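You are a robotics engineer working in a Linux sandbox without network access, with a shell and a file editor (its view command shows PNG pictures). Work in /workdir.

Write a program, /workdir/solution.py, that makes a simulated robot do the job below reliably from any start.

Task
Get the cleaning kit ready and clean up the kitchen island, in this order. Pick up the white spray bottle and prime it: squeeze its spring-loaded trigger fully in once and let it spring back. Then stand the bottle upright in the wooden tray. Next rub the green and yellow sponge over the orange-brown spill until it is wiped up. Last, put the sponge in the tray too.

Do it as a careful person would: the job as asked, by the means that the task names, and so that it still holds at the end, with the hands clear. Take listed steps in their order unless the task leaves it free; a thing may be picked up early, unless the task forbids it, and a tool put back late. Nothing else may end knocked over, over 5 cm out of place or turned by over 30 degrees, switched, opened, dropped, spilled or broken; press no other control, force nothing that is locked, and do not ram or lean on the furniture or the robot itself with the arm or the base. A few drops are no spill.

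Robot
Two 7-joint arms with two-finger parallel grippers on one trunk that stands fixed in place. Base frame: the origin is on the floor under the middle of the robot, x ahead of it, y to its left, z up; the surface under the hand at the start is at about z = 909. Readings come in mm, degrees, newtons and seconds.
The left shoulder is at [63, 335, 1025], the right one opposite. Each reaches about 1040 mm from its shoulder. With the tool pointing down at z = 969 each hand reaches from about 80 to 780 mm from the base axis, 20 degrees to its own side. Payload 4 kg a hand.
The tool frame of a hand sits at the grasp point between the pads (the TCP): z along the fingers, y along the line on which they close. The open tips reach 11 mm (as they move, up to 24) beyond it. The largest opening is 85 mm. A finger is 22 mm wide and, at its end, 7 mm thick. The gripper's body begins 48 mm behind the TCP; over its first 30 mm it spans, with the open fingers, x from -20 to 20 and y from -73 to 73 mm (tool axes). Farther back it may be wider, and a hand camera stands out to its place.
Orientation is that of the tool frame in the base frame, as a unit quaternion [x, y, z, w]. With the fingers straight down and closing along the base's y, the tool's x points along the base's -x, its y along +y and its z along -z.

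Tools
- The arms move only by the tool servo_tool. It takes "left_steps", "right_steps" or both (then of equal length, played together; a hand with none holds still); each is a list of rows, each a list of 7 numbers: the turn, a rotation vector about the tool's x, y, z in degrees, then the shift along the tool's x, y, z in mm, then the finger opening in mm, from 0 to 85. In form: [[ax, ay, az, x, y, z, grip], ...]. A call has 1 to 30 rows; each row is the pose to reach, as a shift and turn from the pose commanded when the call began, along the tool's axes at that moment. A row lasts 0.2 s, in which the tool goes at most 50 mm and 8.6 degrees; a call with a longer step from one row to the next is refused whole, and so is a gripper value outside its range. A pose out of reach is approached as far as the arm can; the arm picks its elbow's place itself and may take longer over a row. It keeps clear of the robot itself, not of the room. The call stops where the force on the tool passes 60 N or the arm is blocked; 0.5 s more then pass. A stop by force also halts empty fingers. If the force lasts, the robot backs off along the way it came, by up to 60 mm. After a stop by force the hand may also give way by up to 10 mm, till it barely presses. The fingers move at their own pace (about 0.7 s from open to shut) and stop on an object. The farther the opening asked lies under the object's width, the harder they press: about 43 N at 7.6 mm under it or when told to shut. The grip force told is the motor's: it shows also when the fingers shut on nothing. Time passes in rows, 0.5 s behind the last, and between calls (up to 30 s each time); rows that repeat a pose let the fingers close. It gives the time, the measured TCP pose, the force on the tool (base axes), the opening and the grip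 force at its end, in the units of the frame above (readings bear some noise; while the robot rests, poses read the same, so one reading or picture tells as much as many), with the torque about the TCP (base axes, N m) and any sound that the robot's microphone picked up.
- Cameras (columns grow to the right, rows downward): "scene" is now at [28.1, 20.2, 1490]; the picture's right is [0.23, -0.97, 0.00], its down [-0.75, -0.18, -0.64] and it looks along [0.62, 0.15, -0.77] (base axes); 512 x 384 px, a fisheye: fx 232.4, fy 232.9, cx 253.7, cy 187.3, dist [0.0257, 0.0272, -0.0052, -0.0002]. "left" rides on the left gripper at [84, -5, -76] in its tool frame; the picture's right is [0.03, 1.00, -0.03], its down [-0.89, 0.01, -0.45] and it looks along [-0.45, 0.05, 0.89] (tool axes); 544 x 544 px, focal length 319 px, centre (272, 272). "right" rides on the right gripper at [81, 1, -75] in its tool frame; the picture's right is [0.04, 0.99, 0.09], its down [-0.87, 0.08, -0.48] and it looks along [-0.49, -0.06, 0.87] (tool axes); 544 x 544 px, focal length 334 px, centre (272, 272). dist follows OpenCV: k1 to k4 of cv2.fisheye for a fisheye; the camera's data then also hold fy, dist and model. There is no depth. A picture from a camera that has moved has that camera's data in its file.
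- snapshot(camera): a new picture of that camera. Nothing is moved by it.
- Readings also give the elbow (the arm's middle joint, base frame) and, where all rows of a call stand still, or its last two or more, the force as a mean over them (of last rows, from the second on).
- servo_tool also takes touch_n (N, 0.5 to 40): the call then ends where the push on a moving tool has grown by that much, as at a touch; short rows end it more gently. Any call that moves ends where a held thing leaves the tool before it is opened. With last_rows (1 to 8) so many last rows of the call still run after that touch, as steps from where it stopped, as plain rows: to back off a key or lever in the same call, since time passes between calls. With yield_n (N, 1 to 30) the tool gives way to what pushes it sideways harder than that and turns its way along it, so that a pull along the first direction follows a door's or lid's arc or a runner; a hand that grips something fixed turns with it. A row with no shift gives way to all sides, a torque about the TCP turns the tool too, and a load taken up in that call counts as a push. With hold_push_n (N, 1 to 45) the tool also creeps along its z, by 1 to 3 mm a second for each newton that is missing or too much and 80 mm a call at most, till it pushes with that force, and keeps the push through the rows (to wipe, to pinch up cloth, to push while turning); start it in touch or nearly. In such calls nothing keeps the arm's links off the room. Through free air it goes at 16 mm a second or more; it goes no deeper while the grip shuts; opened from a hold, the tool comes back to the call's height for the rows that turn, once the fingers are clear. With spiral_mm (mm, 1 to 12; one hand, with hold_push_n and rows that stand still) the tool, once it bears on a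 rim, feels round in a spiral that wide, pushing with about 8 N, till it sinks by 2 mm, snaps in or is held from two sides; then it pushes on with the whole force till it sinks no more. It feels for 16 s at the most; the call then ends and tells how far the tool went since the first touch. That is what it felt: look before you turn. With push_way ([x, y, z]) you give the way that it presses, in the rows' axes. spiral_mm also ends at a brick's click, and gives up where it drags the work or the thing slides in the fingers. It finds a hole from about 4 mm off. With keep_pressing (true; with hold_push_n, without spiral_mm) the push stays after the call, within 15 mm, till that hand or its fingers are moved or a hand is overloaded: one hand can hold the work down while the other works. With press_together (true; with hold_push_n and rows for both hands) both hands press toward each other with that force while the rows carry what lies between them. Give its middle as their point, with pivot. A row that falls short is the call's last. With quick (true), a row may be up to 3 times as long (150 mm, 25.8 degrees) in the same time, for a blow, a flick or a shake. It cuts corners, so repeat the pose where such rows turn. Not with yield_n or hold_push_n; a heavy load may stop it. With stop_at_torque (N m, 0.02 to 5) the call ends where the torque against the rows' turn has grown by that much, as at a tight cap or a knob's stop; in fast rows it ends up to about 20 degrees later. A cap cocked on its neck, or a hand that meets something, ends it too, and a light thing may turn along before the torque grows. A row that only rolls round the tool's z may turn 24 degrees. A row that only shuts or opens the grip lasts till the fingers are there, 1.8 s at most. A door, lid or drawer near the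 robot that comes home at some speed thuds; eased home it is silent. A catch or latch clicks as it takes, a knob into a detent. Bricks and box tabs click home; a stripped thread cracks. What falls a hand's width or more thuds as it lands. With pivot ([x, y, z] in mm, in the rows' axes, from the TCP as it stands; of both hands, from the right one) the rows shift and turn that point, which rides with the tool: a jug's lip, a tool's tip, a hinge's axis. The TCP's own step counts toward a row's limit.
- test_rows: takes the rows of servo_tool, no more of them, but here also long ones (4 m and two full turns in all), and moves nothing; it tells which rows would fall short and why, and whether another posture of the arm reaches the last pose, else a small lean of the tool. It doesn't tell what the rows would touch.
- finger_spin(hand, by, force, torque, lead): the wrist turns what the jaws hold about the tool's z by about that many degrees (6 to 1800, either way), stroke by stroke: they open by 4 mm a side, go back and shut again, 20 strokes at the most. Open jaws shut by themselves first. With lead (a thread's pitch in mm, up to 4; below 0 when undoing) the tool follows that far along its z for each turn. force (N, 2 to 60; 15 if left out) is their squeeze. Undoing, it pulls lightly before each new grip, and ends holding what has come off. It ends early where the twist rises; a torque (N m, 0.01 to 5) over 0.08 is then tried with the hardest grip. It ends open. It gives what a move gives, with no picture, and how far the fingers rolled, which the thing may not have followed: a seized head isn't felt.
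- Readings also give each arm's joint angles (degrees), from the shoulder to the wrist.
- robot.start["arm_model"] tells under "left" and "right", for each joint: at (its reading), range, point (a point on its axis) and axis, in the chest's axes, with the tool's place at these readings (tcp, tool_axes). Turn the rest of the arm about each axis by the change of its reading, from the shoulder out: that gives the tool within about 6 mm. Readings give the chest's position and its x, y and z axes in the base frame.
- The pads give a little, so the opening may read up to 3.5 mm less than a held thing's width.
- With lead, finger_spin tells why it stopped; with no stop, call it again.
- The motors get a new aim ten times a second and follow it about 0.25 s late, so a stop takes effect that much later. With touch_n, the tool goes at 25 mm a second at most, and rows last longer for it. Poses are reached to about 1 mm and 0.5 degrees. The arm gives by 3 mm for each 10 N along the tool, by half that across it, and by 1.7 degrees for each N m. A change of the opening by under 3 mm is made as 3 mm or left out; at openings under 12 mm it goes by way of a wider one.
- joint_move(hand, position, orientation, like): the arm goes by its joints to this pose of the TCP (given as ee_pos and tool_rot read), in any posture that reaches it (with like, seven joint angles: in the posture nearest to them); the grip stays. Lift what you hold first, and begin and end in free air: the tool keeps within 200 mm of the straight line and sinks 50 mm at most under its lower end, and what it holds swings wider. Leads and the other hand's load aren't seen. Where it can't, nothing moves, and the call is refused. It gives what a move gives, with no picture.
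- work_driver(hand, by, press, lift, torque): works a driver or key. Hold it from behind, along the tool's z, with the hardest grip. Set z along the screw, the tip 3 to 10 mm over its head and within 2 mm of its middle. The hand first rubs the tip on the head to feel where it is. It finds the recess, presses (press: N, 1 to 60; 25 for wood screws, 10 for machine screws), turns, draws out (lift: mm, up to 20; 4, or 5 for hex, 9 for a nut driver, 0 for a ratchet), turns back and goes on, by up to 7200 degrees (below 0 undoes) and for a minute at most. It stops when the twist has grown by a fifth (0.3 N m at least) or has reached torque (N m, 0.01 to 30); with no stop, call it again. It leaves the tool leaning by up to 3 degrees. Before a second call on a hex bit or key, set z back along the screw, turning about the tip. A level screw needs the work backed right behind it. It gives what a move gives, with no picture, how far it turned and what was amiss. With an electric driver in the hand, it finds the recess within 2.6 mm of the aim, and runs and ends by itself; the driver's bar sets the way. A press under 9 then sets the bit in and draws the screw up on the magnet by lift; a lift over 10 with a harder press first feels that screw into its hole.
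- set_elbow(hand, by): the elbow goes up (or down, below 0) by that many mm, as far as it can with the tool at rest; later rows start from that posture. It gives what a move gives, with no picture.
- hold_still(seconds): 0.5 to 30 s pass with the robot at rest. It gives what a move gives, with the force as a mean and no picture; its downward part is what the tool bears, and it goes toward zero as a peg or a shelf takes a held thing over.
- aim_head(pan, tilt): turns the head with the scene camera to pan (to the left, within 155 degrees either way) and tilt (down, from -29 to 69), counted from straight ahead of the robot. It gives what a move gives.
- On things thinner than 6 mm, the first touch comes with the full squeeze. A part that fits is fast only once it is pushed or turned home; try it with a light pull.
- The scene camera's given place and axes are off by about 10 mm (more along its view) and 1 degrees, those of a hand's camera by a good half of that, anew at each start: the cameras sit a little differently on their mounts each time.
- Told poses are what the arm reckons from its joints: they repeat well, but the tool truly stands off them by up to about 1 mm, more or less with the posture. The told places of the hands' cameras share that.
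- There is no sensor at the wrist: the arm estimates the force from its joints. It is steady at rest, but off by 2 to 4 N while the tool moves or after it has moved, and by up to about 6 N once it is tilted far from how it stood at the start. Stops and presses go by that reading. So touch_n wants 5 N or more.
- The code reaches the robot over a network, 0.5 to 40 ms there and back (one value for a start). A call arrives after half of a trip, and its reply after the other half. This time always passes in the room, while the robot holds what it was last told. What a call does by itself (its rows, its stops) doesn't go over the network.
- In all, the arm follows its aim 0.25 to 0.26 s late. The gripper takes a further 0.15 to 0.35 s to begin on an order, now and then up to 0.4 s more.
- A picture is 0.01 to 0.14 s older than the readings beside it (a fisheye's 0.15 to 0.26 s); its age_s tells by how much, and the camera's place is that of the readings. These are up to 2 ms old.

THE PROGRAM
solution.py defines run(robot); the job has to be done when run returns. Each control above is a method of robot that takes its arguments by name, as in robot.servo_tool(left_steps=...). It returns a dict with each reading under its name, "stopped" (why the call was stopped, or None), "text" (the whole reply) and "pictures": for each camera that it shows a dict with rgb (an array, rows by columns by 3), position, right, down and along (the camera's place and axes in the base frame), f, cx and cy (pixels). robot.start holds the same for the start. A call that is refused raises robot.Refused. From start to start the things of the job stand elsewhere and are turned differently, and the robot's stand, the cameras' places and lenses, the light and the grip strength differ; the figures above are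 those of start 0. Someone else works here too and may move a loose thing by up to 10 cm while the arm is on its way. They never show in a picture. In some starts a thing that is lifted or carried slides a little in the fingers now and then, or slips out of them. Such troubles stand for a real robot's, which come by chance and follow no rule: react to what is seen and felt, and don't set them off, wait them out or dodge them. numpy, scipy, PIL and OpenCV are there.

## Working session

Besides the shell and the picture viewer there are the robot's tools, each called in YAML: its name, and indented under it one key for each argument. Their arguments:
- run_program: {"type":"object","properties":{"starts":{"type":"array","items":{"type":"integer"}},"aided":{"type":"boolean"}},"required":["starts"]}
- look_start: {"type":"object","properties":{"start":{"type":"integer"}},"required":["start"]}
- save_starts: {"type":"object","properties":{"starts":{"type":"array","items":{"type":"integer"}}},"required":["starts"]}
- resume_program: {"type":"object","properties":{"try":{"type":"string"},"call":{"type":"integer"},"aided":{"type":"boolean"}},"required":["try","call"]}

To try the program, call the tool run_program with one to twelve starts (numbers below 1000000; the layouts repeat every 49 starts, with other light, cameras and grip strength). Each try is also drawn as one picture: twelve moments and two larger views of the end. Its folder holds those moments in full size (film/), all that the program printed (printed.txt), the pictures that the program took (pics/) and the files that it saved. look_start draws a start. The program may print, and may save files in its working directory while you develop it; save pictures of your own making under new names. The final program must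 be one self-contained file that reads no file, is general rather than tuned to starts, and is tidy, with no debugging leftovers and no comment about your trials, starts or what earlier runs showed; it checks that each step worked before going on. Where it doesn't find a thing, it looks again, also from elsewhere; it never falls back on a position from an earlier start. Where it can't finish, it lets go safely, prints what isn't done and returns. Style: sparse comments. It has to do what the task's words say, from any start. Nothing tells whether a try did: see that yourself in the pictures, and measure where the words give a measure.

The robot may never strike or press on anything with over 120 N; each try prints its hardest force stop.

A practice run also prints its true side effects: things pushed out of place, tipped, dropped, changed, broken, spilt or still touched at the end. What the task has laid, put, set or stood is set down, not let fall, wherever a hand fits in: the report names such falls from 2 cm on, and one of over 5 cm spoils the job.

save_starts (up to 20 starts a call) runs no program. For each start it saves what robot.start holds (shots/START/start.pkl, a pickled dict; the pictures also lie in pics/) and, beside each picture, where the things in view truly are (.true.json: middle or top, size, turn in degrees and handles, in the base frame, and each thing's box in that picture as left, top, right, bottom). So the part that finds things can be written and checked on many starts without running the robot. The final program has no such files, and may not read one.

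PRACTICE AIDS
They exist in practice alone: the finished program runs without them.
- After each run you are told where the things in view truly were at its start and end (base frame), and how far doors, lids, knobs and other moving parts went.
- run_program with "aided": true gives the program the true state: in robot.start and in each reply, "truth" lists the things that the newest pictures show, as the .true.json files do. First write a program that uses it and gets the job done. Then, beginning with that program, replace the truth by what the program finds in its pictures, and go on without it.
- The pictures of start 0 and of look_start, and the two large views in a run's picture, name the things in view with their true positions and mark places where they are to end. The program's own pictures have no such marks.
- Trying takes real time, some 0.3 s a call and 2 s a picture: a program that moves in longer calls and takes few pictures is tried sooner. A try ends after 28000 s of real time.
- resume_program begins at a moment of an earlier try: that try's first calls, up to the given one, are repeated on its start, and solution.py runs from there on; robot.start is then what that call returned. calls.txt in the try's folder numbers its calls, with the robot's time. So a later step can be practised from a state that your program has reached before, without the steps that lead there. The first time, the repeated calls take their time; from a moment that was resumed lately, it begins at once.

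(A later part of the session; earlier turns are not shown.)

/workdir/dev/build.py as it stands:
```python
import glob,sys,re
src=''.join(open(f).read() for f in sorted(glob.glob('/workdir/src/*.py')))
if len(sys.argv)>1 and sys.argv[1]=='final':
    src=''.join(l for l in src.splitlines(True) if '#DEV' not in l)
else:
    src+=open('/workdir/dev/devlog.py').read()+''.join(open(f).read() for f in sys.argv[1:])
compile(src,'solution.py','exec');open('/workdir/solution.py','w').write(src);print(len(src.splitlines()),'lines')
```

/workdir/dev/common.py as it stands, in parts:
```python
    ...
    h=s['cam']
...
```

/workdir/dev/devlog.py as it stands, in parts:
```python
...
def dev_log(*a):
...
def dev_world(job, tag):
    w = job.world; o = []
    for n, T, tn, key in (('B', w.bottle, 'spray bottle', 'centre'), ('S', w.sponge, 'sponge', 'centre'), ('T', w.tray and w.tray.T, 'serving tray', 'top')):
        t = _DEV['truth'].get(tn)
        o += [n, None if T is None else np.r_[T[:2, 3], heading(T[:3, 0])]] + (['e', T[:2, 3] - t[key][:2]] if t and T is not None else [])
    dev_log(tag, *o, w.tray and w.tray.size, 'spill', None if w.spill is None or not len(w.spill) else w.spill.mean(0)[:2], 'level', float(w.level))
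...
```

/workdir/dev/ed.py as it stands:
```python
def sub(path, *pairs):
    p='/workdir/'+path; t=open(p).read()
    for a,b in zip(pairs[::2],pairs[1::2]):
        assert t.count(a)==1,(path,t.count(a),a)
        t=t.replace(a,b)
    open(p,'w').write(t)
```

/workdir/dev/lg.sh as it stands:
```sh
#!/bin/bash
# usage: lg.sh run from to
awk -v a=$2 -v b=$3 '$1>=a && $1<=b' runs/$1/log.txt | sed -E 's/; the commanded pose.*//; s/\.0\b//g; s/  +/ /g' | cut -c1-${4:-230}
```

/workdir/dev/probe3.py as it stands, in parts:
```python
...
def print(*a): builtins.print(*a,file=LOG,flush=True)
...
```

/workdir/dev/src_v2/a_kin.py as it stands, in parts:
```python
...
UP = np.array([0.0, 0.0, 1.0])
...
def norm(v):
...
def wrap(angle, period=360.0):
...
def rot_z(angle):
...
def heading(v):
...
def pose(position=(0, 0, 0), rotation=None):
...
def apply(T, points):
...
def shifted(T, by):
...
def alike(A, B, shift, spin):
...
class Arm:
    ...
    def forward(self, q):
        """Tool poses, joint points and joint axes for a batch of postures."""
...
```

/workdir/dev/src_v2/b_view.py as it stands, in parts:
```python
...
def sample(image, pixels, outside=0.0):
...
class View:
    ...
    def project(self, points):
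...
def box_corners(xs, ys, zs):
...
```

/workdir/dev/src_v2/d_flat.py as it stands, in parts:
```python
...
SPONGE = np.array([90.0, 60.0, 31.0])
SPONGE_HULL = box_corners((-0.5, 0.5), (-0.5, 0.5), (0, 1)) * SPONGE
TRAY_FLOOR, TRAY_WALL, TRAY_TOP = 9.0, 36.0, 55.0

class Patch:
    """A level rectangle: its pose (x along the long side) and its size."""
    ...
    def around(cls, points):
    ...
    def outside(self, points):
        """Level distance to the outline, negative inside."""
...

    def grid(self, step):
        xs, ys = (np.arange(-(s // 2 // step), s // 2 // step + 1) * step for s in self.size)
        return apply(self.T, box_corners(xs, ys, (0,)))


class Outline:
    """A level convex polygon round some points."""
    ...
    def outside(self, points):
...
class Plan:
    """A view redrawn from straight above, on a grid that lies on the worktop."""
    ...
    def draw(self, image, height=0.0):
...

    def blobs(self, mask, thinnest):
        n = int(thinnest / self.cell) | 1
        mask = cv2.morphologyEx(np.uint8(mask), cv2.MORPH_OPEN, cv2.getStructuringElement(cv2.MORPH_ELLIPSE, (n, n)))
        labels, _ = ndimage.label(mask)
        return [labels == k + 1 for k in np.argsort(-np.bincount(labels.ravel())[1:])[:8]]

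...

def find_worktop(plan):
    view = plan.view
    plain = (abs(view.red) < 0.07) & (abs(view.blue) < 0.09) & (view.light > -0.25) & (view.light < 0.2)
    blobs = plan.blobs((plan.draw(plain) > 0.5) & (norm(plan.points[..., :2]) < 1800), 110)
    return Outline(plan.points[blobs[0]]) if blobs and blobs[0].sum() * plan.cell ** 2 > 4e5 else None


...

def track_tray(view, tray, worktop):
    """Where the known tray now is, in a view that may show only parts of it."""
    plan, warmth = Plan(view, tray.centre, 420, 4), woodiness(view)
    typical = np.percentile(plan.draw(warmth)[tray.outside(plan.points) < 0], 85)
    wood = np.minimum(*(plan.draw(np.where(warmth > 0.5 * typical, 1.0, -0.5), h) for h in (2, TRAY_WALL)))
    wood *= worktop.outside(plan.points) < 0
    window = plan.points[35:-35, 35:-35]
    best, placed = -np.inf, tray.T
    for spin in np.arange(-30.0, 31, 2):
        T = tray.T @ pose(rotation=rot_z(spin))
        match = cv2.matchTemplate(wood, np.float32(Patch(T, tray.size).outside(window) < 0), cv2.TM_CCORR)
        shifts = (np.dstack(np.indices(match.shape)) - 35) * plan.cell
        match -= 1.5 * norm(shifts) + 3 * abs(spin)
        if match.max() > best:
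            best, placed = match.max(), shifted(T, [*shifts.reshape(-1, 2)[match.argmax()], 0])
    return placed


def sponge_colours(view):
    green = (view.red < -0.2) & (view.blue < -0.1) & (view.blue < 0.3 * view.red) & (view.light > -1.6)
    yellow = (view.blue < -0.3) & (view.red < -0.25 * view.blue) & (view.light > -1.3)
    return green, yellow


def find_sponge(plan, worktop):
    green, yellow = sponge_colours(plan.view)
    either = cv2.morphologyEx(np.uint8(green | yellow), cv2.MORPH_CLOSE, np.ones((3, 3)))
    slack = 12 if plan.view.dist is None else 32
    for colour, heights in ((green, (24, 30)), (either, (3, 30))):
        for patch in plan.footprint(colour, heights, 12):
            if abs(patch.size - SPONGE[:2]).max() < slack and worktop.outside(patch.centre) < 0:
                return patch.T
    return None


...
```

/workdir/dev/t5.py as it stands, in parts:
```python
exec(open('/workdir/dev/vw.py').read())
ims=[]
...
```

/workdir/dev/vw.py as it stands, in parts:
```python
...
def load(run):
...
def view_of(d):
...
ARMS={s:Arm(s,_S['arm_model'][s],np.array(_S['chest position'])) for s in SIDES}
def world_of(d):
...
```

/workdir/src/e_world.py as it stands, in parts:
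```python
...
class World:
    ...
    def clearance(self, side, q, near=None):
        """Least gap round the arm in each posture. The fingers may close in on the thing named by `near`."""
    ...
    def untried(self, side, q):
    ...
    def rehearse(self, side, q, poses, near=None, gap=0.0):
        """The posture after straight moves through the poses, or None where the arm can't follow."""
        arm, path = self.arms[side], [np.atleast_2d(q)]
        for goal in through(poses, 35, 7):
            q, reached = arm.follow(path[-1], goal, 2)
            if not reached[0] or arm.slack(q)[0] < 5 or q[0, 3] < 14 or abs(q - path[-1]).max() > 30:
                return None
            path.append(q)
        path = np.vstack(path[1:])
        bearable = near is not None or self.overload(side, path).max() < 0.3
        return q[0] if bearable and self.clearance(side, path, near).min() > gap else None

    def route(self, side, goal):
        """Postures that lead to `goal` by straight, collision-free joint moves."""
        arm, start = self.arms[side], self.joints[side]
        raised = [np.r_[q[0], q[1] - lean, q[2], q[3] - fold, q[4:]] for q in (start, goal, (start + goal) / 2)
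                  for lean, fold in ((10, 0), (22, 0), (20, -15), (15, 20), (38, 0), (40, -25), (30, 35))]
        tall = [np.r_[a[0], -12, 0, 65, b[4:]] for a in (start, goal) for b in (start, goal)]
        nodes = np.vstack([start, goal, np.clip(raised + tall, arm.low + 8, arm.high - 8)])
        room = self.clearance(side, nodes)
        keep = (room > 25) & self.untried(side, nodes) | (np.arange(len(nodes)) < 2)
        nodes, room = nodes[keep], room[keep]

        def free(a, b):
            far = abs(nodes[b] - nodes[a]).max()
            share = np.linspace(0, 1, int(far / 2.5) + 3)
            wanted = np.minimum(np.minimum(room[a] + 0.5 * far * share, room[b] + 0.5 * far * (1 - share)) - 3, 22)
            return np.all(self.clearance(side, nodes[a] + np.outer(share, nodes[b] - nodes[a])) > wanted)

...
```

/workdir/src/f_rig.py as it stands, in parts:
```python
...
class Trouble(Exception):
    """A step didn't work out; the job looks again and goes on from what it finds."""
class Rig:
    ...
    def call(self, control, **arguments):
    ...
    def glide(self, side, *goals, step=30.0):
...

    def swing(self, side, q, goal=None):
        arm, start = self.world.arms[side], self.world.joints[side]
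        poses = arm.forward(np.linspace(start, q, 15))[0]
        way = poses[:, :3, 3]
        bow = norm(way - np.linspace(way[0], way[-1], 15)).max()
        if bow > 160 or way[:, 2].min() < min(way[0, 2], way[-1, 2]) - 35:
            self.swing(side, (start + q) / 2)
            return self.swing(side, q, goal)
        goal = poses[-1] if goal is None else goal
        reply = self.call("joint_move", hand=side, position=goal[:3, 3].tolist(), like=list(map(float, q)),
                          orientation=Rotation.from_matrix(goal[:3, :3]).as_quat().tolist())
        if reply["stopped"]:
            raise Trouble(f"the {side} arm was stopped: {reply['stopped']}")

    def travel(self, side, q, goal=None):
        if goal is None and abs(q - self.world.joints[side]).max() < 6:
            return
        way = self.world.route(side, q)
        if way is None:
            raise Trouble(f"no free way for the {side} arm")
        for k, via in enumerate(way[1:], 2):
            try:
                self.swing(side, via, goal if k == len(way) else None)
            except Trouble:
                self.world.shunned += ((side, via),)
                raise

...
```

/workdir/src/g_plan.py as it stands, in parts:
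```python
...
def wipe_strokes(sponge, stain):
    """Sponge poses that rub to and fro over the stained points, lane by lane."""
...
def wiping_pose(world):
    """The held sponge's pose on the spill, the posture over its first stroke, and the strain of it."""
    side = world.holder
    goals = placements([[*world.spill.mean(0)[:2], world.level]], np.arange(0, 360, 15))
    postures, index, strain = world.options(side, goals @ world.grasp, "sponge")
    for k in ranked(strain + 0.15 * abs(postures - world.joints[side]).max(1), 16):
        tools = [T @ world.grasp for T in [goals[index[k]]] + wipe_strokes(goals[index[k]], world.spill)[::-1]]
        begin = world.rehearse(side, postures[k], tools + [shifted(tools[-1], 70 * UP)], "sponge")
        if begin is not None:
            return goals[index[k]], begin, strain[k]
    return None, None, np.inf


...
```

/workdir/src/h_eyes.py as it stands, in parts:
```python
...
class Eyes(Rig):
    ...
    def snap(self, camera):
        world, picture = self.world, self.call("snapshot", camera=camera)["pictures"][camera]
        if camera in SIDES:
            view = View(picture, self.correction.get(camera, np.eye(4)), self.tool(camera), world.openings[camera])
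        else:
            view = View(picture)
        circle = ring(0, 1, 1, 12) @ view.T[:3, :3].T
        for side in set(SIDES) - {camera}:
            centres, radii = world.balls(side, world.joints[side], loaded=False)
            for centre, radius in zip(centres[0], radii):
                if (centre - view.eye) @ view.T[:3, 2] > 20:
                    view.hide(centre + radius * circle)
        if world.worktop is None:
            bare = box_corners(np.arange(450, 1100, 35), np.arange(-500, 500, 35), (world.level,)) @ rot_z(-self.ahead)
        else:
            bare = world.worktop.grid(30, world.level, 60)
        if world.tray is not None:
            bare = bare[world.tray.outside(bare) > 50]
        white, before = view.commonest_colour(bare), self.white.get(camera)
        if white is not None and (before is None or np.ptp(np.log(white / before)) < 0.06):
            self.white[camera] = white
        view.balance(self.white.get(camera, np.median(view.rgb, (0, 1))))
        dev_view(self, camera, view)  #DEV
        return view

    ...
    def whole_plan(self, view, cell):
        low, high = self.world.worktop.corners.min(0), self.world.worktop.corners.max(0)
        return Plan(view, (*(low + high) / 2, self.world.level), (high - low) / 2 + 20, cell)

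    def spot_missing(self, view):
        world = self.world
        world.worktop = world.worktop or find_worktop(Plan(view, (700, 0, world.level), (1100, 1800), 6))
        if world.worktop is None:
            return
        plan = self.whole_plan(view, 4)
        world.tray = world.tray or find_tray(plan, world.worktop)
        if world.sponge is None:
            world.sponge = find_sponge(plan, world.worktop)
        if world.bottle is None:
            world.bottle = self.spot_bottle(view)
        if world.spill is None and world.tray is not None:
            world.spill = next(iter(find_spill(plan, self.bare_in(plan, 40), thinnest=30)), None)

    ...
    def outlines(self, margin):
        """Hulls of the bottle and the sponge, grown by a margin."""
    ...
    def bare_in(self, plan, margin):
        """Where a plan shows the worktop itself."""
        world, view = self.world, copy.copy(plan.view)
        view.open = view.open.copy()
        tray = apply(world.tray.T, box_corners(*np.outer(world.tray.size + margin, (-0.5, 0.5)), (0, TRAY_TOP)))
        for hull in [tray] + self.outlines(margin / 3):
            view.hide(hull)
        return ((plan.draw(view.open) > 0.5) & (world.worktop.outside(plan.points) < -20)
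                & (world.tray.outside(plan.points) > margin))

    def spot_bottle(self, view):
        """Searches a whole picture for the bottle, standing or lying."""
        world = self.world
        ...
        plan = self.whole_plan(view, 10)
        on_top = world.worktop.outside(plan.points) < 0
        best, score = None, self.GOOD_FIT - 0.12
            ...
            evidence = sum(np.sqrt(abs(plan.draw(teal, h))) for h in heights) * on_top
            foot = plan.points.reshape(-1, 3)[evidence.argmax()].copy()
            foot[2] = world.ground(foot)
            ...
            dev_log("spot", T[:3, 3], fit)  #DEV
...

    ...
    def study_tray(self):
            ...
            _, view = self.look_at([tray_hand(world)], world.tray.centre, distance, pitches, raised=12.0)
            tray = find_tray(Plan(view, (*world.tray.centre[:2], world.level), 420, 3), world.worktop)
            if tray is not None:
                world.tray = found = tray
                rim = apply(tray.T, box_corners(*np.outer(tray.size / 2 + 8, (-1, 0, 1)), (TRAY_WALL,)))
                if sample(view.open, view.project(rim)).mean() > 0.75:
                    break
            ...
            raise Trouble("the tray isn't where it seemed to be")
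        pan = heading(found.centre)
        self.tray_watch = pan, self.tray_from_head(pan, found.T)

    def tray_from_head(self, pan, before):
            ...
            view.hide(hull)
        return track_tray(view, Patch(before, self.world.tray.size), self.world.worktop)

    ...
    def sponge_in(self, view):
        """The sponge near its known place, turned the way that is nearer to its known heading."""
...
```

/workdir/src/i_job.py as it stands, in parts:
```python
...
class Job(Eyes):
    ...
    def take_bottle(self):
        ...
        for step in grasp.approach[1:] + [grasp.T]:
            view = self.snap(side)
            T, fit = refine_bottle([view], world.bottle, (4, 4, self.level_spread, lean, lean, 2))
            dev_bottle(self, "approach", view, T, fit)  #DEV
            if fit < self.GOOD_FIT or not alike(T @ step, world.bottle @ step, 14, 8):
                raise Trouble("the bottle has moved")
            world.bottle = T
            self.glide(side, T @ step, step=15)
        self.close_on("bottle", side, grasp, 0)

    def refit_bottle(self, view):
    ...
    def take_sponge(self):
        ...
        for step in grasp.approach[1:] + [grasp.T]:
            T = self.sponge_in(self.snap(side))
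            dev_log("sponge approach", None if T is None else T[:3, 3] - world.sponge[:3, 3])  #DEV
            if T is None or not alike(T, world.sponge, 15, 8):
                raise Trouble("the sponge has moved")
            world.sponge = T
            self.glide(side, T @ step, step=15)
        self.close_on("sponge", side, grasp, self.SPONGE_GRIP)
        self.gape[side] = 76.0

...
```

View /workdir/dev/m.png

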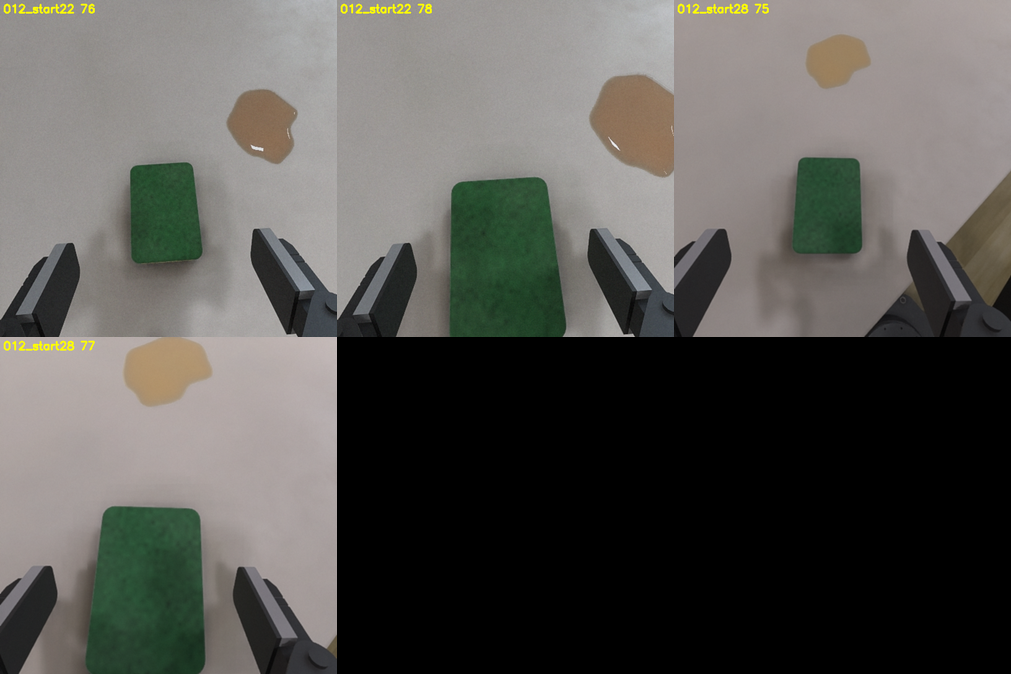

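```bash
cd /workdir && python3 - <<'E'
import sys;sys.path.insert(0,'/workdir/dev')
from ed import sub
t=open('/workdir/src/d_flat.py').read()
a,b=t.index('def find_worktop'),t.index('def sponge_colours')
t=t[:a]+'''def plain(view):
    return (abs(view.red) < 0.07) & (abs(view.blue) < 0.09) & (view.light > -0.25) & (view.light < 0.2)


def find_worktop(plan):
    """Points of the largest bare stretch of the worktop."""
    blobs = plan.blobs((plan.draw(plain(plan.view)) > 0.5) & (norm(plan.points[..., :2]) < 1800), 110)
    return plan.points[blobs[0]] if blobs and blobs[0].sum() * plan.cell ** 2 > 3e5 else None


def woodiness(view):
    return cv2.GaussianBlur(view.red - view.blue, (0, 0), 0.8) * (view.red > 0.08)


def spot_tray(plan):
    """The rough place of a wooden rectangle that has bare worktop round it."""
    wood = np.minimum(*(plan.draw(np.clip(woodiness(plan.view) / 0.4, 0, 1), h) for h in (2, TRAY_WALL)))
    bare, best, rough = plan.draw(plain(plan.view)), 0.2, None
    for yaw in np.arange(0.0, 180, 6):
        inside = plan.mean_within(wood, TRAY_SIZE, yaw, -np.inf, -10)
        score = np.clip(2.5 * inside - 1.5, 0, 1) * plan.mean_within(bare, TRAY_SIZE, yaw, 30, 110)
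        if score.max() > best:
            best, rough = score.max(), Patch(pose(plan.place_of(score), rot_z(yaw)), TRAY_SIZE)
    return rough


def find_tray(plan):
    rough = spot_tray(plan)
    if rough is None:
        return None
    warmth, off = woodiness(plan.view), rough.outside(plan.points)
    typical = np.median(plan.draw(warmth)[off < -40])
    for share in (0.55, 0.7, 0.8):
        wood = [ndimage.binary_fill_holes(plan.draw(warmth, h) > share * typical) for h in (2, TRAY_WALL)]
        for blob in plan.blobs(wood[0] & wood[1] & (off < 70), 50)[:1]:
            tray = Patch.around(plan.points[blob])
            if abs(tray.size - TRAY_SIZE).max() < 70 and blob.sum() * plan.cell ** 2 > 0.85 * tray.size.prod():
                return tray
    return None


def track_tray(view, tray):
    """Where the known tray now is, in a view that may show only parts of it."""
    plan, warmth = Plan(view, tray.centre, 420, 4), woodiness(view)
    typical = np.percentile(plan.draw(warmth)[tray.outside(plan.points) < 0], 85)
    wood = np.minimum(*(plan.draw(np.where(warmth > 0.5 * typical, 1.0, -0.5), h) for h in (2, TRAY_WALL)))
    best, placed = -np.inf, tray.T
    for spin in np.arange(-30.0, 31, 2):
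        yaw = heading(tray.T[:3, 0]) + spin
        score = plan.mean_within(wood, tray.size, yaw, -np.inf, 0) - (norm(plan.points - tray.centre) + 2 * abs(spin)) / 5e3
        if score.max() > best:
            best, placed = score.max(), pose(plan.place_of(score), rot_z(yaw))
    return placed


'''+t[b:]
open('/workdir/src/d_flat.py','w').write(t)
sub('src/d_flat.py',
"TRAY_FLOOR, TRAY_WALL","TRAY_SIZE = np.array([430.0, 275.0])\nTRAY_FLOOR, TRAY_WALL",
"""    def grid(self, step):
        xs, ys = (np.arange(-(s""","""    def rim(self, margin=0.0, heights=(0,)):
        return apply(self.T, box_corners(*np.outer(self.size / 2 + margin, (-1, 0, 1)), heights))

    def grid(self, step):
        xs, ys = (np.arange(-(s""",
"""    def blobs(self, mask, thinnest):""","""    def mean_within(self, drawn, size, yaw, inner, outer):
        \"\"\"For a rectangle at each point, the mean over what lies between these distances from its outline.\"\"\"
        off = Patch(pose(rotation=rot_z(yaw)), size).outside(Plan(None, 0, 384, self.cell).points)
        kernel = np.float32((off > inner) & (off < outer))
        return cv2.filter2D(drawn, -1, kernel / kernel.sum(), borderType=cv2.BORDER_CONSTANT)

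    def place_of(self, score):
        return self.points.reshape(-1, 3)[score.argmax()].copy()

    def blobs(self, mask, thinnest):""",
"""            if abs(patch.size - SPONGE[:2]).max() < slack and worktop.outside(patch.centre) < 0:
                return patch.T
    return None
""","""            if abs(patch.size - SPONGE[:2]).max() < slack and worktop.outside(patch.centre) < 60:
                return patch.T
    return None


def sponge_agreement(view, T):
    \"\"\"How well the sponge's colours cover its outline at that pose, as far as the view shows it.\"\"\"
    plan, colour = Plan(view, T[:3, 3], 90, 1.5), np.logical_or(*sponge_colours(view))
    seen, solid = (np.minimum(plan.draw(image, 24), plan.draw(image, 30)) > 0.5 for image in (1.0, colour))
    off = Patch(T, SPONGE[:2]).outside(plan.points)
    return (solid & (off < 0)).sum() / max((solid & (off < 15) | seen & (off < 0)).sum(), 600)
""")
sub('src/h_eyes.py',
"""        world.worktop = world.worktop or find_worktop(Plan(view, (700, 0, world.level), (1100, 1800), 6))
        if world.worktop is None:
            return
        plan = self.whole_plan(view, 4)
        world.tray = world.tray or find_tray(plan, world.worktop)
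""","""        if world.worktop is None:
            self.widen_worktop(find_worktop(Plan(view, (700, 0, world.level), (1100, 1800), 6)))
        if world.worktop is None:
            return
        if world.tray is None:
            world.tray = spot_tray(Plan(view, (600, 0, world.level), (900, 1400), 8))
            self.widen_worktop(world.tray and world.tray.rim(-30))
        plan = self.whole_plan(view, 4)
""",
"""    def spot_missing(self, view):""","""    def widen_worktop(self, points):
        if points is not None:
            known = [] if self.world.worktop is None else [self.world.worktop.corners]
            self.world.worktop = Outline(np.vstack(known + [points[:, :2]]))

    def spot_missing(self, view):""",
"(high - low) / 2 + 20, cell)","(high - low) / 2 + 120, cell)",
"""        tray = apply(world.tray.T, box_corners(*np.outer(world.tray.size + margin, (-0.5, 0.5)), (0, TRAY_TOP)))
        for hull in [tray] + self.outlines(margin / 3):""","""        for hull in [world.tray.rim(margin / 2, (0, TRAY_TOP))] + self.outlines(margin / 3):""",
"on_top = world.worktop.outside(plan.points) < 0","on_top = world.worktop.outside(plan.points) < 40",
"foot = plan.points.reshape(-1, 3)[evidence.argmax()].copy()","foot = plan.place_of(evidence)",
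"""world.level), 420, 3), world.worktop)""","""world.level), 480, 3))""",
"""                rim = apply(tray.T, box_corners(*np.outer(tray.size / 2 + 8, (-1, 0, 1)), (TRAY_WALL,)))
                if sample(view.open, view.project(rim)).mean() > 0.75:""","""                if sample(view.open, view.project(tray.rim(8, (TRAY_WALL,)))).mean() > 0.75:""",
"""        pan = heading(found.centre)
""","""        self.widen_worktop(found.rim())
        pan = heading(found.centre)
""",
"Patch(before, self.world.tray.size), self.world.worktop)","Patch(before, self.world.tray.size))")
sub('src/i_job.py',
"""            T = self.sponge_in(self.snap(side))
            dev_log("sponge approach", None if T is None else T[:3, 3] - world.sponge[:3, 3])  #DEV
            if T is None or not alike(T, world.sponge, 15, 8):
                raise Trouble("the sponge has moved")
            world.sponge = T
            self.glide(side, T @ step, step=15)
""","""            view = self.snap(side)
            T = self.sponge_in(view)
            dev_log("sponge approach", None if T is None else T[:3, 3] - world.sponge[:3, 3], sponge_agreement(view, world.sponge))  #DEV
            if T is not None and alike(T, world.sponge, 15, 8):
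                world.sponge = T
            elif sponge_agreement(view, world.sponge) < 0.75:
                raise Trouble("the sponge has moved")
            self.glide(side, world.sponge @ step, step=15)
""")
E
cat > dev/t6.py <<'E'
exec(open('/workdir/dev/vw.py').read())
import re
for f in sorted(sum([glob.glob(f'/workdir/runs/{p}*/log.txt') for p in sys.argv[1:]],[])):
    run=f.split('/')[3];t=open(f).read();vs=load(run)
    tr=[d['truth']['serving tray'] for d in vs if 'serving tray' in d['truth']]
    if not tr or len(vs)<16: continue
    tr=tr[0];o=[]
    for d in [d for d in vs[:3] if d['cam']=='scene']:
        r=spot_tray(Plan(view_of(d),(600,0,909),(900,1400),8))
        o.append(r and np.r_[r.centre[:2]-tr['top'][:2],wrap(heading(r.T[:3,0])-tr['yaw'],180)].round().astype(int))
    ns=[int(n) for n in re.findall(r'(\d+) +\d+ tray B',t)][:1]
    sp=[int(n) for n in re.findall(r'(\d+) +\d+ sponge approach',t)][:2]
    for d in vs:
        if d['n'] in ns:
            r=find_tray(Plan(view_of(d),(*tr['top'][:2],909),480,3))
            o+=['|',r and np.r_[r.centre[:2]-tr['top'][:2],wrap(heading(r.T[:3,0])-tr['yaw'],180),r.size,tr['top'][2]-9-909].round().astype(int)]
        if d['n'] in sp: o.append(f"{sponge_agreement(view_of(d),d['world']['sponge']):.2f}")
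    print(run[9:],*[re.sub(' +',' ',str(x)) for x in o])
E
(python3 dev/t6.py 012 > /tmp/a.txt &  python3 dev/t6.py 009 011 > /tmp/b.txt; wait); cat /tmp/a.txt /tmp/b.txt
```

```text
16 [-5 3 -1] | [ 7 2 1 467 284 8] 0.89 0.88
18 [ 7 -8 0] | [ 5 -1 0 431 260 2] 0.86 0.89
19 [40 34 1] | [ 2 -4 0 465 296 -3] 0.89 0.88
20 [ 0 15 -1] None [-16 7 -1]
21 [-37 -36 -1] [-37 -44 -1] [-21 -28 -1]
22 [-4 6 -2] | [ 2 1 0 463 297 4] 0.90 0.92
23 [8 1 2] | [ 10 5 0 431 286 9] 0.89 0.89
24 [-15 5 -2] [ 9 21 -2] [-23 -11 4]
25 [-29 -33 -1] | [ -5 1 0 445 251 -8] 0.89 0.87
26 [ 0 -31 0] | [ 1 -5 0 449 291 -3] 0.91 0.90
27 [57 1 -3] | [ 0 -2 0 439 287 -2] 0.90 0.88
28 [43 30 -1] | [ 5 1 0 461 274 9] 0.89 0.90
0 [-4 -6 -2] | [ 1 -3 0 442 267 0] 0.87 0.85
1 [12 10 -2] | [ 1 1 0 466 277 5] 0.90 0.86
2 [-33 -19 0] | [ 0 -2 0 396 273 -8] 0.90 0.90
3 [ 0 16 4] | [ -2 2 1 450 279 -5] 0.88 0.85
4 [23 48 1] | [ 6 2 1 433 265 -4] 0.87 0.89
5 [ 9 -8 -4] | [ 2 1 0 427 257 -2] 0.91 0.92
6 [-39 -34 -2] | [ -2 -2 0 449 288 -2] 0.90 0.90
8 [21 26 -3] [13 10 -3] [21 18 3] | [ 3 5 0 418 268 0] 0.90 0.91
0 [-4 2 -2] | [ 1 -4 0 442 267 0] 0.90 0.87
10 [ -9 -24 -1] | [ -1 -2 0 457 257 -2] 0.90 0.89
11 [13 8 1] | [ 2 4 0 409 257 -3] 0.90 0.89
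12 [ 2 -4 1] | [ 3 -3 -1 396 279 -7] 0.90 0.90
13 [-7 -4 3] | [ 3 2 0 436 270 0] 0.90 0.91
14 [-15 -6 -2] | [ 1 4 0 445 265 2] 0.87 0.85
15 [15 24 2] | [ 6 4 0 412 304 11] 0.89 0.88
17 [17 0 1] | [ 0 -3 0 457 269 -4] 0.91 0.90
4 [23 56 1] | [ 7 2 0 432 265 -4] 0.89 0.88
5 [ 17 -16 2] | [ 4 1 -1 429 258 -2] 0.90 0.91
9 [ 6 -13 -4] | [ 1 -3 0 410 285 2] 0.89 0.89
```

```bash
cd /workdir && python3 - <<'E'
import sys;sys.path.insert(0,'/workdir/dev')
from ed import sub
sub('src/d_flat.py',"def track_tray(view, tray):","def track_tray(view, tray, worktop):",
"""    best, placed = -np.inf, tray.T
""","""    wood *= worktop.outside(plan.points) < 20
    away = norm(plan.points - tray.centre)
    best, placed = -np.inf, tray.T
""",
"- (norm(plan.points - tray.centre) + 2 * abs(spin)) / 5e3","- (away + 2 * abs(spin)) / 5e3 - (away > 140)")
sub('src/h_eyes.py',"Patch(before, self.world.tray.size))","Patch(before, self.world.tray.size), self.world.worktop)")
E
for r in 19 23 25 26; do for n in $(grep TROUBLE runs/012_start$r/log.txt | awk '{print $1}'); do dev/lg.sh 012_start$r $((n-2)) $((n+4)) 150 | grep -vE "truth|recover" | sed -E 's/ w [0-9. ]*F \[[^]]*\]//'; echo; done; done
```

```text
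 80 176 . servo l [449 -66.7 936.1] q [64, 31, -2, 105, -113, -45, 63] 
 81 178 . servo l [448.7 -68.2 939.7] q [64, 30, -3, 105, -113, -45, 64] 
 81 178 STEP handle_sponge
 82 180 . servo l [448.6 -67.7 1007.6] q [61, 24, -6, 99, -121, -52, 76] 
 82 180 TROUBLE joint_move was refused: it found no way there; nothing moved
 83 180 load true-assumed [4 -0.5 -3.6] yaw -0.04 tilt None 
 84 181 . servo l [448.6 -67.3 1006.8] q [61, 24, -6, 99, -121, -52, 76] 
 84 181 STEP handle_sponge
 84 181 TROUBLE joint_move was refused: it found no way there; nothing moved
 85 181 load true-assumed [4 -0.9 -2.8] yaw -0.04 tilt None 
 86 182 . servo l [448.7 -67.3 1006.8] q [61, 24, -6, 99, -121, -52, 76] 

 82 180 . servo l [448.6 -67.7 1007.6] q [61, 24, -6, 99, -121, -52, 76] 
 82 180 TROUBLE joint_move was refused: it found no way there; nothing moved
 83 180 load true-assumed [4 -0.5 -3.6] yaw -0.04 tilt None 
 84 181 . servo l [448.6 -67.3 1006.8] q [61, 24, -6, 99, -121, -52, 76] 
 84 181 STEP handle_sponge
 84 181 TROUBLE joint_move was refused: it found no way there; nothing moved
 85 181 load true-assumed [4 -0.9 -2.8] yaw -0.04 tilt None 
 86 182 . servo l [448.7 -67.3 1006.8] q [61, 24, -6, 99, -121, -52, 76] 
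 87 183 . joint l [530.4 -75.9 1034.3] q [52, 28, -7, 87, -125, -52, 90] 
 88 189 . servo l [531.4 -76.9 941.8] q [55, 35, -3, 96, -113, -42, 73] {'touch_n': 6} !! stopped in row 25 (left hand): t
 88 189 lowered [0.9 -0.7 2.1]

 80 178 . servo l [493.7 35.5 949.9] q [15, 22, 0, 118, 102, -33, -63] 
 81 180 . servo l [494 35.8 952.5] q [15, 22, 0, 118, 102, -33, -63] 
 81 180 STEP handle_sponge
 82 181 . servo l [493.3 35 1019.8] q [18, 15, 3, 112, 118, -39, -84] 
 82 181 TROUBLE joint_move was refused: it found no way there; nothing moved
 83 181 load true-assumed [1.8 -3 -3.4] yaw 65.99 tilt None 
 84 182 . servo l [493.2 34.8 1019.6] q [18, 15, 3, 112, 118, -39, -83] 
 84 182 STEP handle_sponge
 84 182 TROUBLE joint_move was refused: it found no way there; nothing moved
 85 182 load true-assumed [1.8 -2.7 -3.2] yaw 65.91 tilt None 
 86 183 . servo l [493.2 34.8 1019.7] q [18, 15, 3, 112, 118, -39, -83] 

 82 181 . servo l [493.3 35 1019.8] q [18, 15, 3, 112, 118, -39, -84] 
 82 181 TROUBLE joint_move was refused: it found no way there; nothing moved
 83 181 load true-assumed [1.8 -3 -3.4] yaw 65.99 tilt None 
 84 182 . servo l [493.2 34.8 1019.6] q [18, 15, 3, 112, 118, -39, -83] 
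 84 182 STEP handle_sponge
 84 182 TROUBLE joint_move was refused: it found no way there; nothing moved
 85 182 load true-assumed [1.8 -2.7 -3.2] yaw 65.91 tilt None 
 86 183 . servo l [493.2 34.8 1019.7] q [18, 15, 3, 112, 118, -39, -83] 
 87 186 . joint l [522.6 47.5 1048.1] q [9, 28, 3, 84, 131, -73, -73] 
 88 191 . servo l [523 47 954.3] q [8, 35, 1, 92, 127, -64, -61] {'touch_n': 6} !! stopped in row 25 (left hand): the for
 88 191 lowered [0.6 -0.5 1.8]

 28 55 bottle study [808.4 75.7 899.6] 102.51 0.01 fit 0.88 err [0.9 1.3 -1.6 0.5 0 0]
 28 55 plan left [10 -0 80] [-1 0 -0.2] [-13.1 60.9 1.4 40.5 102.8 -88.8 -78.6]
 29 60 . joint r [573.7 -526.2 1196.3] q [-8, -1, 12, 103, 1, 23, 0] !! LIKE [-21, -1, 0, 103, 0, 23, 0] 
 30 63 . joint r [197.5 -705.8 1293.7] q [-67, -9, 2, 79, 0, 75, 0] 
 30 63 TROUBLE joint_move was refused: it found no way there; nothing moved
 31 63 STEP take_bottle
 32 67 . joint r [596.9 -533.8 1196.3] q [-18, 2, 1, 100, 0, 23, 0] 
 33 70 . joint r [610.8 -38.3 1120] q [27, 14, 0, 120, 0, -28, 2] 
 34 70 bottle study [807.7 75.7 899.6] 102.65 0.01 fit 0.88 err [0.3 1.3 -1.6 0.7 0 0]
 34 70 plan left [10 -0 80] [-1 0 -0.2] [-13.2 60.5 1.4 41.5 -77.3 88.5 101.9]

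 85 191 . servo l [508.9 -297.9 938.1] q [55, 53, -1, 46, 7, 56, -14] {'hold_push_n': 7.2} 
 86 195 . servo l [466 -382.9 937.8] q [63, 66, 0, 18, 7, 72, -19] {'hold_push_n': 7.2} 
 87 197 . servo l [460.3 -383.7 976.4] q [63, 70, 3, 2, 4, 84, -17] !! left hand out of reach, approached as far as the
 87 197 TROUBLE the left hand fell short: out of reach
 88 197 load true-assumed [2.3 -0.8 -5.8] yaw 44.92 tilt None 
 89 198 . servo l [460.3 -383.7 976.7] q [63, 70, 3, 2, 4, 84, -17] 
 89 198 STEP handle_sponge
 90 199 . servo l [459.8 -381.9 985.3] q [63, 70, 3, 1, 4, 85, -17] !! left hand out of reach, approached as far as the 
 90 199 TROUBLE the left hand fell short: out of reach
 91 199 load true-assumed [1.8 -0.5 -5.7] yaw 44.93 tilt None 

 88 197 load true-assumed [2.3 -0.8 -5.8] yaw 44.92 tilt None 
 89 198 . servo l [460.3 -383.7 976.7] q [63, 70, 3, 2, 4, 84, -17] 
 89 198 STEP handle_sponge
 90 199 . servo l [459.8 -381.9 985.3] q [63, 70, 3, 1, 4, 85, -17] !! left hand out of reach, approached as far as the 
 90 199 TROUBLE the left hand fell short: out of reach
 91 199 load true-assumed [1.8 -0.5 -5.7] yaw 44.93 tilt None 
 92 200 . servo l [459.6 -382 985.4] q [63, 70, 3, 1, 4, 85, -17] 
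 93 202 . joint l [374.9 -387.2 1038.2] q [63, 56, -3, 21, 0, 78, 9] 
 94 208 . servo l [374.5 -388.6 944.8] q [64, 56, -1, 40, -3, 60, 11] {'touch_n': 6} !! stopped in row 27 (left hand): t
 94 208 lowered [-0.4 -0.7 1.9]
```

```bash
cd /workdir && cat > dev/t7.py <<'E'
exec(open('/workdir/dev/vw.py').read())
for run,n in (('012_start19',83),('012_start23',83),('012_start25',31)):
    d={d['n']:d for d in load(run)}[n];w=world_of(d)
    if w.holder: side=w.holder;q=wiping_pose(w)[1]
    else: side='left';q=np.array([-13.1,60.9,1.4,40.5,102.8,-88.8,-78.6])
    way=w.route(side,q);print(run);print(way)
    a,b=way[:2]
    while 1:
        P=ARMS[side].forward(np.linspace(a,b,15))[0][:,:3,3]
        bow=norm(P-np.linspace(P[0],P[-1],15)).max();sink=min(P[0,2],P[-1,2])-P[:,2].min()
        print(' ',b,P[0],P[-1],int(bow),int(sink),w.clearance(side,np.linspace(a,b,15)).round())
        if bow>160 or sink>35: b=(a+b)/2
        else: break
E
python3 dev/t7.py; sed -n 80,86p runs/012_start19/calls.txt
```

```text
012_start19
[[  61.4   24.8   -6.8   99.8 -121.8  -52.5   76.7]
 [  45.6   60.5   -5.6   29.9    8.    45.8   -4.7]]
  [45.6 60.5 -5.6 29.9  8.  45.8 -4.7] [ 448.2  -67.7 1006.6] [ 675.3 -319.6 1009.7] 260 0 [ 48.  57.  64.  73.  78.  82.  86.  92.  95.  98. 103. 104.  99.  73.  53.]
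  [ 53.5  42.6  -6.2  64.8 -56.9  -3.4  36. ] [ 448.2  -67.7 1006.6] [ 546.3 -405.3 1159. ] 67 0 [48. 54. 57. 60. 64. 68. 73. 75. 78. 80. 82. 84. 86. 89. 92.]
012_start23
[[ 18.3  15.    3.4 112.2 118.3 -39.2 -84. ]
 [ 38.1  58.7  -3.7  31.5  -1.9  45.5   7. ]]
  [38.1 58.7 -3.7 31.5 -1.9 45.5  7. ] [ 493.    34.8 1019.3] [ 735.2 -249.5 1022.5] 237 0 [ 50.  79. 108. 112. 110. 109. 106. 104. 102.  99.  97.  94.  91.  70.  53.]
  [ 28.2  36.9  -0.2  71.8  58.2   3.1 -38.5] [ 493.    34.8 1019.3] [ 805.5  -57.  1152.6] 59 0 [ 50.  64.  79.  94. 108. 113. 112. 111. 110. 109. 109. 108. 106. 105. 104.]
012_start25
[[-71.6  -9.9  -1.1  79.9  -0.5  75.1   0.3]
 [-13.1  60.9   1.4  40.5 102.8 -88.8 -78.6]]
  [-13.1  60.9   1.4  40.5 102.8 -88.8 -78.6] [ 197.9  705.4 1292.9] [ 781.9  193.9 1091.7] 519 0 [131. 137. 137. 137. 136. 134. 132. 130. 127. 124. 120. 116. 111. 106.  76.]
  [-42.3  25.5   0.1  60.2  51.1  -6.9 -39.1] [ 197.9  705.4 1292.9] [ 670.1  847.4 1473.9] 157 0 [131. 136. 137. 137. 137. 137. 137. 136. 136. 135. 134. 133. 132. 131. 130.]
80 176.2 s servo_tool
81 178.4 s servo_tool
82 179.8 s servo_tool
83 179.8 s snapshot
84 180.8 s servo_tool
85 180.9 s snapshot
86 181.9 s servo_tool
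```

```bash
cd /workdir && python3 - <<'E'
import sys;sys.path.insert(0,'/workdir/dev')
from ed import sub
t=open('/workdir/src/f_rig.py').read()
a,b=t.index('    def swing'),t.index('    def travel')
t=t[:a]+'''    def swing(self, side, q, goal=None, cuts=4):
        """A straight move of the joints, cut into pieces where it bows too far or is refused."""
        postures = np.linspace(self.world.joints[side], q, 15)
        poses = self.world.arms[side].forward(postures)[0]
        way, end = poses[:, :3, 3], poses[-1] if goal is None else goal
        bow, sink = norm(way - np.linspace(way[0], way[-1], 15)).max(), way[[0, -1], 2].min() - way[:, 2].min()
        if not cuts or (bow < 160 and sink < 35):
            try:
                reply = self.call("joint_move", hand=side, position=end[:3, 3].tolist(), like=list(map(float, q)),
                                  orientation=Rotation.from_matrix(end[:3, :3]).as_quat().tolist())
            except Trouble:
                if not cuts or abs(q - postures[0]).max() < 25:
                    raise
            else:
                if reply["stopped"]:
                    raise Trouble(f"the {side} arm was stopped: {reply['stopped']}")
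                return
        # With the wrist straight a pose doesn't settle the posture, so the cut keeps away from there.
        cut = max(range(3, 12), key=lambda k: min(abs(postures[k, 5]), 20) - abs(k - 7))
        self.swing(side, postures[cut], None, cuts - 1)
        self.swing(side, q, goal, cuts - 1)

'''+t[b:]
open('/workdir/src/f_rig.py','w').write(t)
sub('src/e_world.py',
"keep = (room > 25) & self.untried(side, nodes) |","keep = (room > 25) & (abs(nodes[:, 5]) > 12) & self.untried(side, nodes) |",
"        return q[0] if bearable and self.clearance","        return q[0] if bearable and self.untried(side, q) and self.clearance")
sub('src/g_plan.py',
"""        tools = [T @ world.grasp for T in [goals[index[k]]] + wipe_strokes(goals[index[k]], world.spill)[::-1]]
        begin = world.rehearse(side, postures[k], tools + [shifted(tools[-1], 70 * UP)], "sponge")
""","""        strokes = wipe_strokes(goals[index[k]], world.spill)
        backwards = [goals[index[k]], shifted(strokes[-1], 70 * UP), *strokes[::-1], shifted(strokes[0], 70 * UP)]
        begin = world.rehearse(side, postures[k], [T @ world.grasp for T in backwards], "sponge")
""")
E
grep -c LIKE runs/01[12]*/log.txt | sed 's/.*start//;s/.log.txt//' | tr '\n' ' '; grep -h LIKE runs/012_start{16,18,19,23,26,27,28}/log.txt runs/011*/log.txt | sed -E 's/.* q //; s/ w .*LIKE//' | head -40
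```

```text
0:1 10:1 11:1 12:0 13:0 14:0 15:1 16:0 17:1 4:0 5:0 9:0 16:2 18:0 19:0 20:17 21:2 22:0 23:0 24:19 25:1 26:0 27:0 28:1 [-25, 2, -11, 101, 3, 19, -2] [-12, 2, 0, 101, 0, 19, 0] 
[-5, 0, -15, 100, 0, 41, 3] [10, 0, 0, 100, 0, 41, 4] 
[-5, 1, -14, 86, -2, 39, 0] [8, 0, 0, 87, -3, 38, 1] 
[-1, -1, 16, 106, -3, 19, 3] [-18, -1, -1, 105, -3, 19, 3] 
[-8, 0, -14, 103, 1, 37, -7] [5, 0, 0, 103, 0, 37, -6] 
[-5, 1, -16, 99, 0, 45, 5] [10, 0, 0, 99, -1, 45, 6] 
[-22, 1, -17, 99, -2, 21, 0] [-4, 1, 1, 100, -5, 21, 2] 
[-17, 1, -11, 81, 1, 63, -2] [-5, 1, 0, 82, 0, 63, -1] 
```

```bash
cd /workdir && python3 dev/build.py && python3 dev/sum.py 012
```

```text
2030 lines
012_start16 fit 0.74 0.72 0.78 low 1.7 -0.2 trig T19/0 stain 2956:1.00 0:1.00 cal 0.99 0.94 T 0 PRED 0 
012_start18 fit 0.8 0.7 0.82 low 5.4 2.0 trig T21/0 stain 2977:1.00 0:0.97 cal 0.98 1.00 T 0 PRED 0 
012_start19 fit 0.79 0.61 0.82 low 0.7 2.1 3.5 trig T21/0 stain 3051:1.00 0:1.00 cal 0.88 0.99 T 2 PRED 0 
012_start20 fit 9 9 9 low  trig stain cal 0.96 0.81 T 15 PRED 0 
012_start21 fit 9 9 9 low  trig stain cal 0.91 0.87 T 15 PRED 0 
012_start22 fit 0.8 0.69 0.81 low 7.6 trig T22/1 stain 3023:1.00 cal 0.99 0.99 T 15 PRED 0 SLID
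012_start23 fit 0.78 0.76 0.82 low -0.5 1.8 1.4 trig T20/0 stain 3065:1.00 0:1.00 cal 0.97 0.97 T 2 PRED 0 
012_start24 fit 9 9 9 low  trig stain cal 0.86 0.87 T 15 PRED 0 
012_start25 fit 0.81 0.63 0.83 low -0.1 -0.6 trig T18/-1 stain 2994:1.00 0:1.00 cal 0.96 0.98 T 1 PRED 0 
012_start26 fit 0.76 0.63 0.8 low 0.2 1.9 -1.5 trig T21/0 stain 2876:1.00 0:1.00 cal 0.87 0.88 T 2 PRED 0 
012_start27 fit 0.83 0.68 0.84 low -1.5 0.6 trig T18/0 stain 3045:1.00 0:1.00 cal 0.84 0.95 T 0 PRED 0 
012_start28 fit 0.78 0.67 0.82 low 8.2 0.1 trig T20/0 stain 2963:1.00 0:1.00 cal 0.90 0.92 T 5 PRED 0 SLID
```

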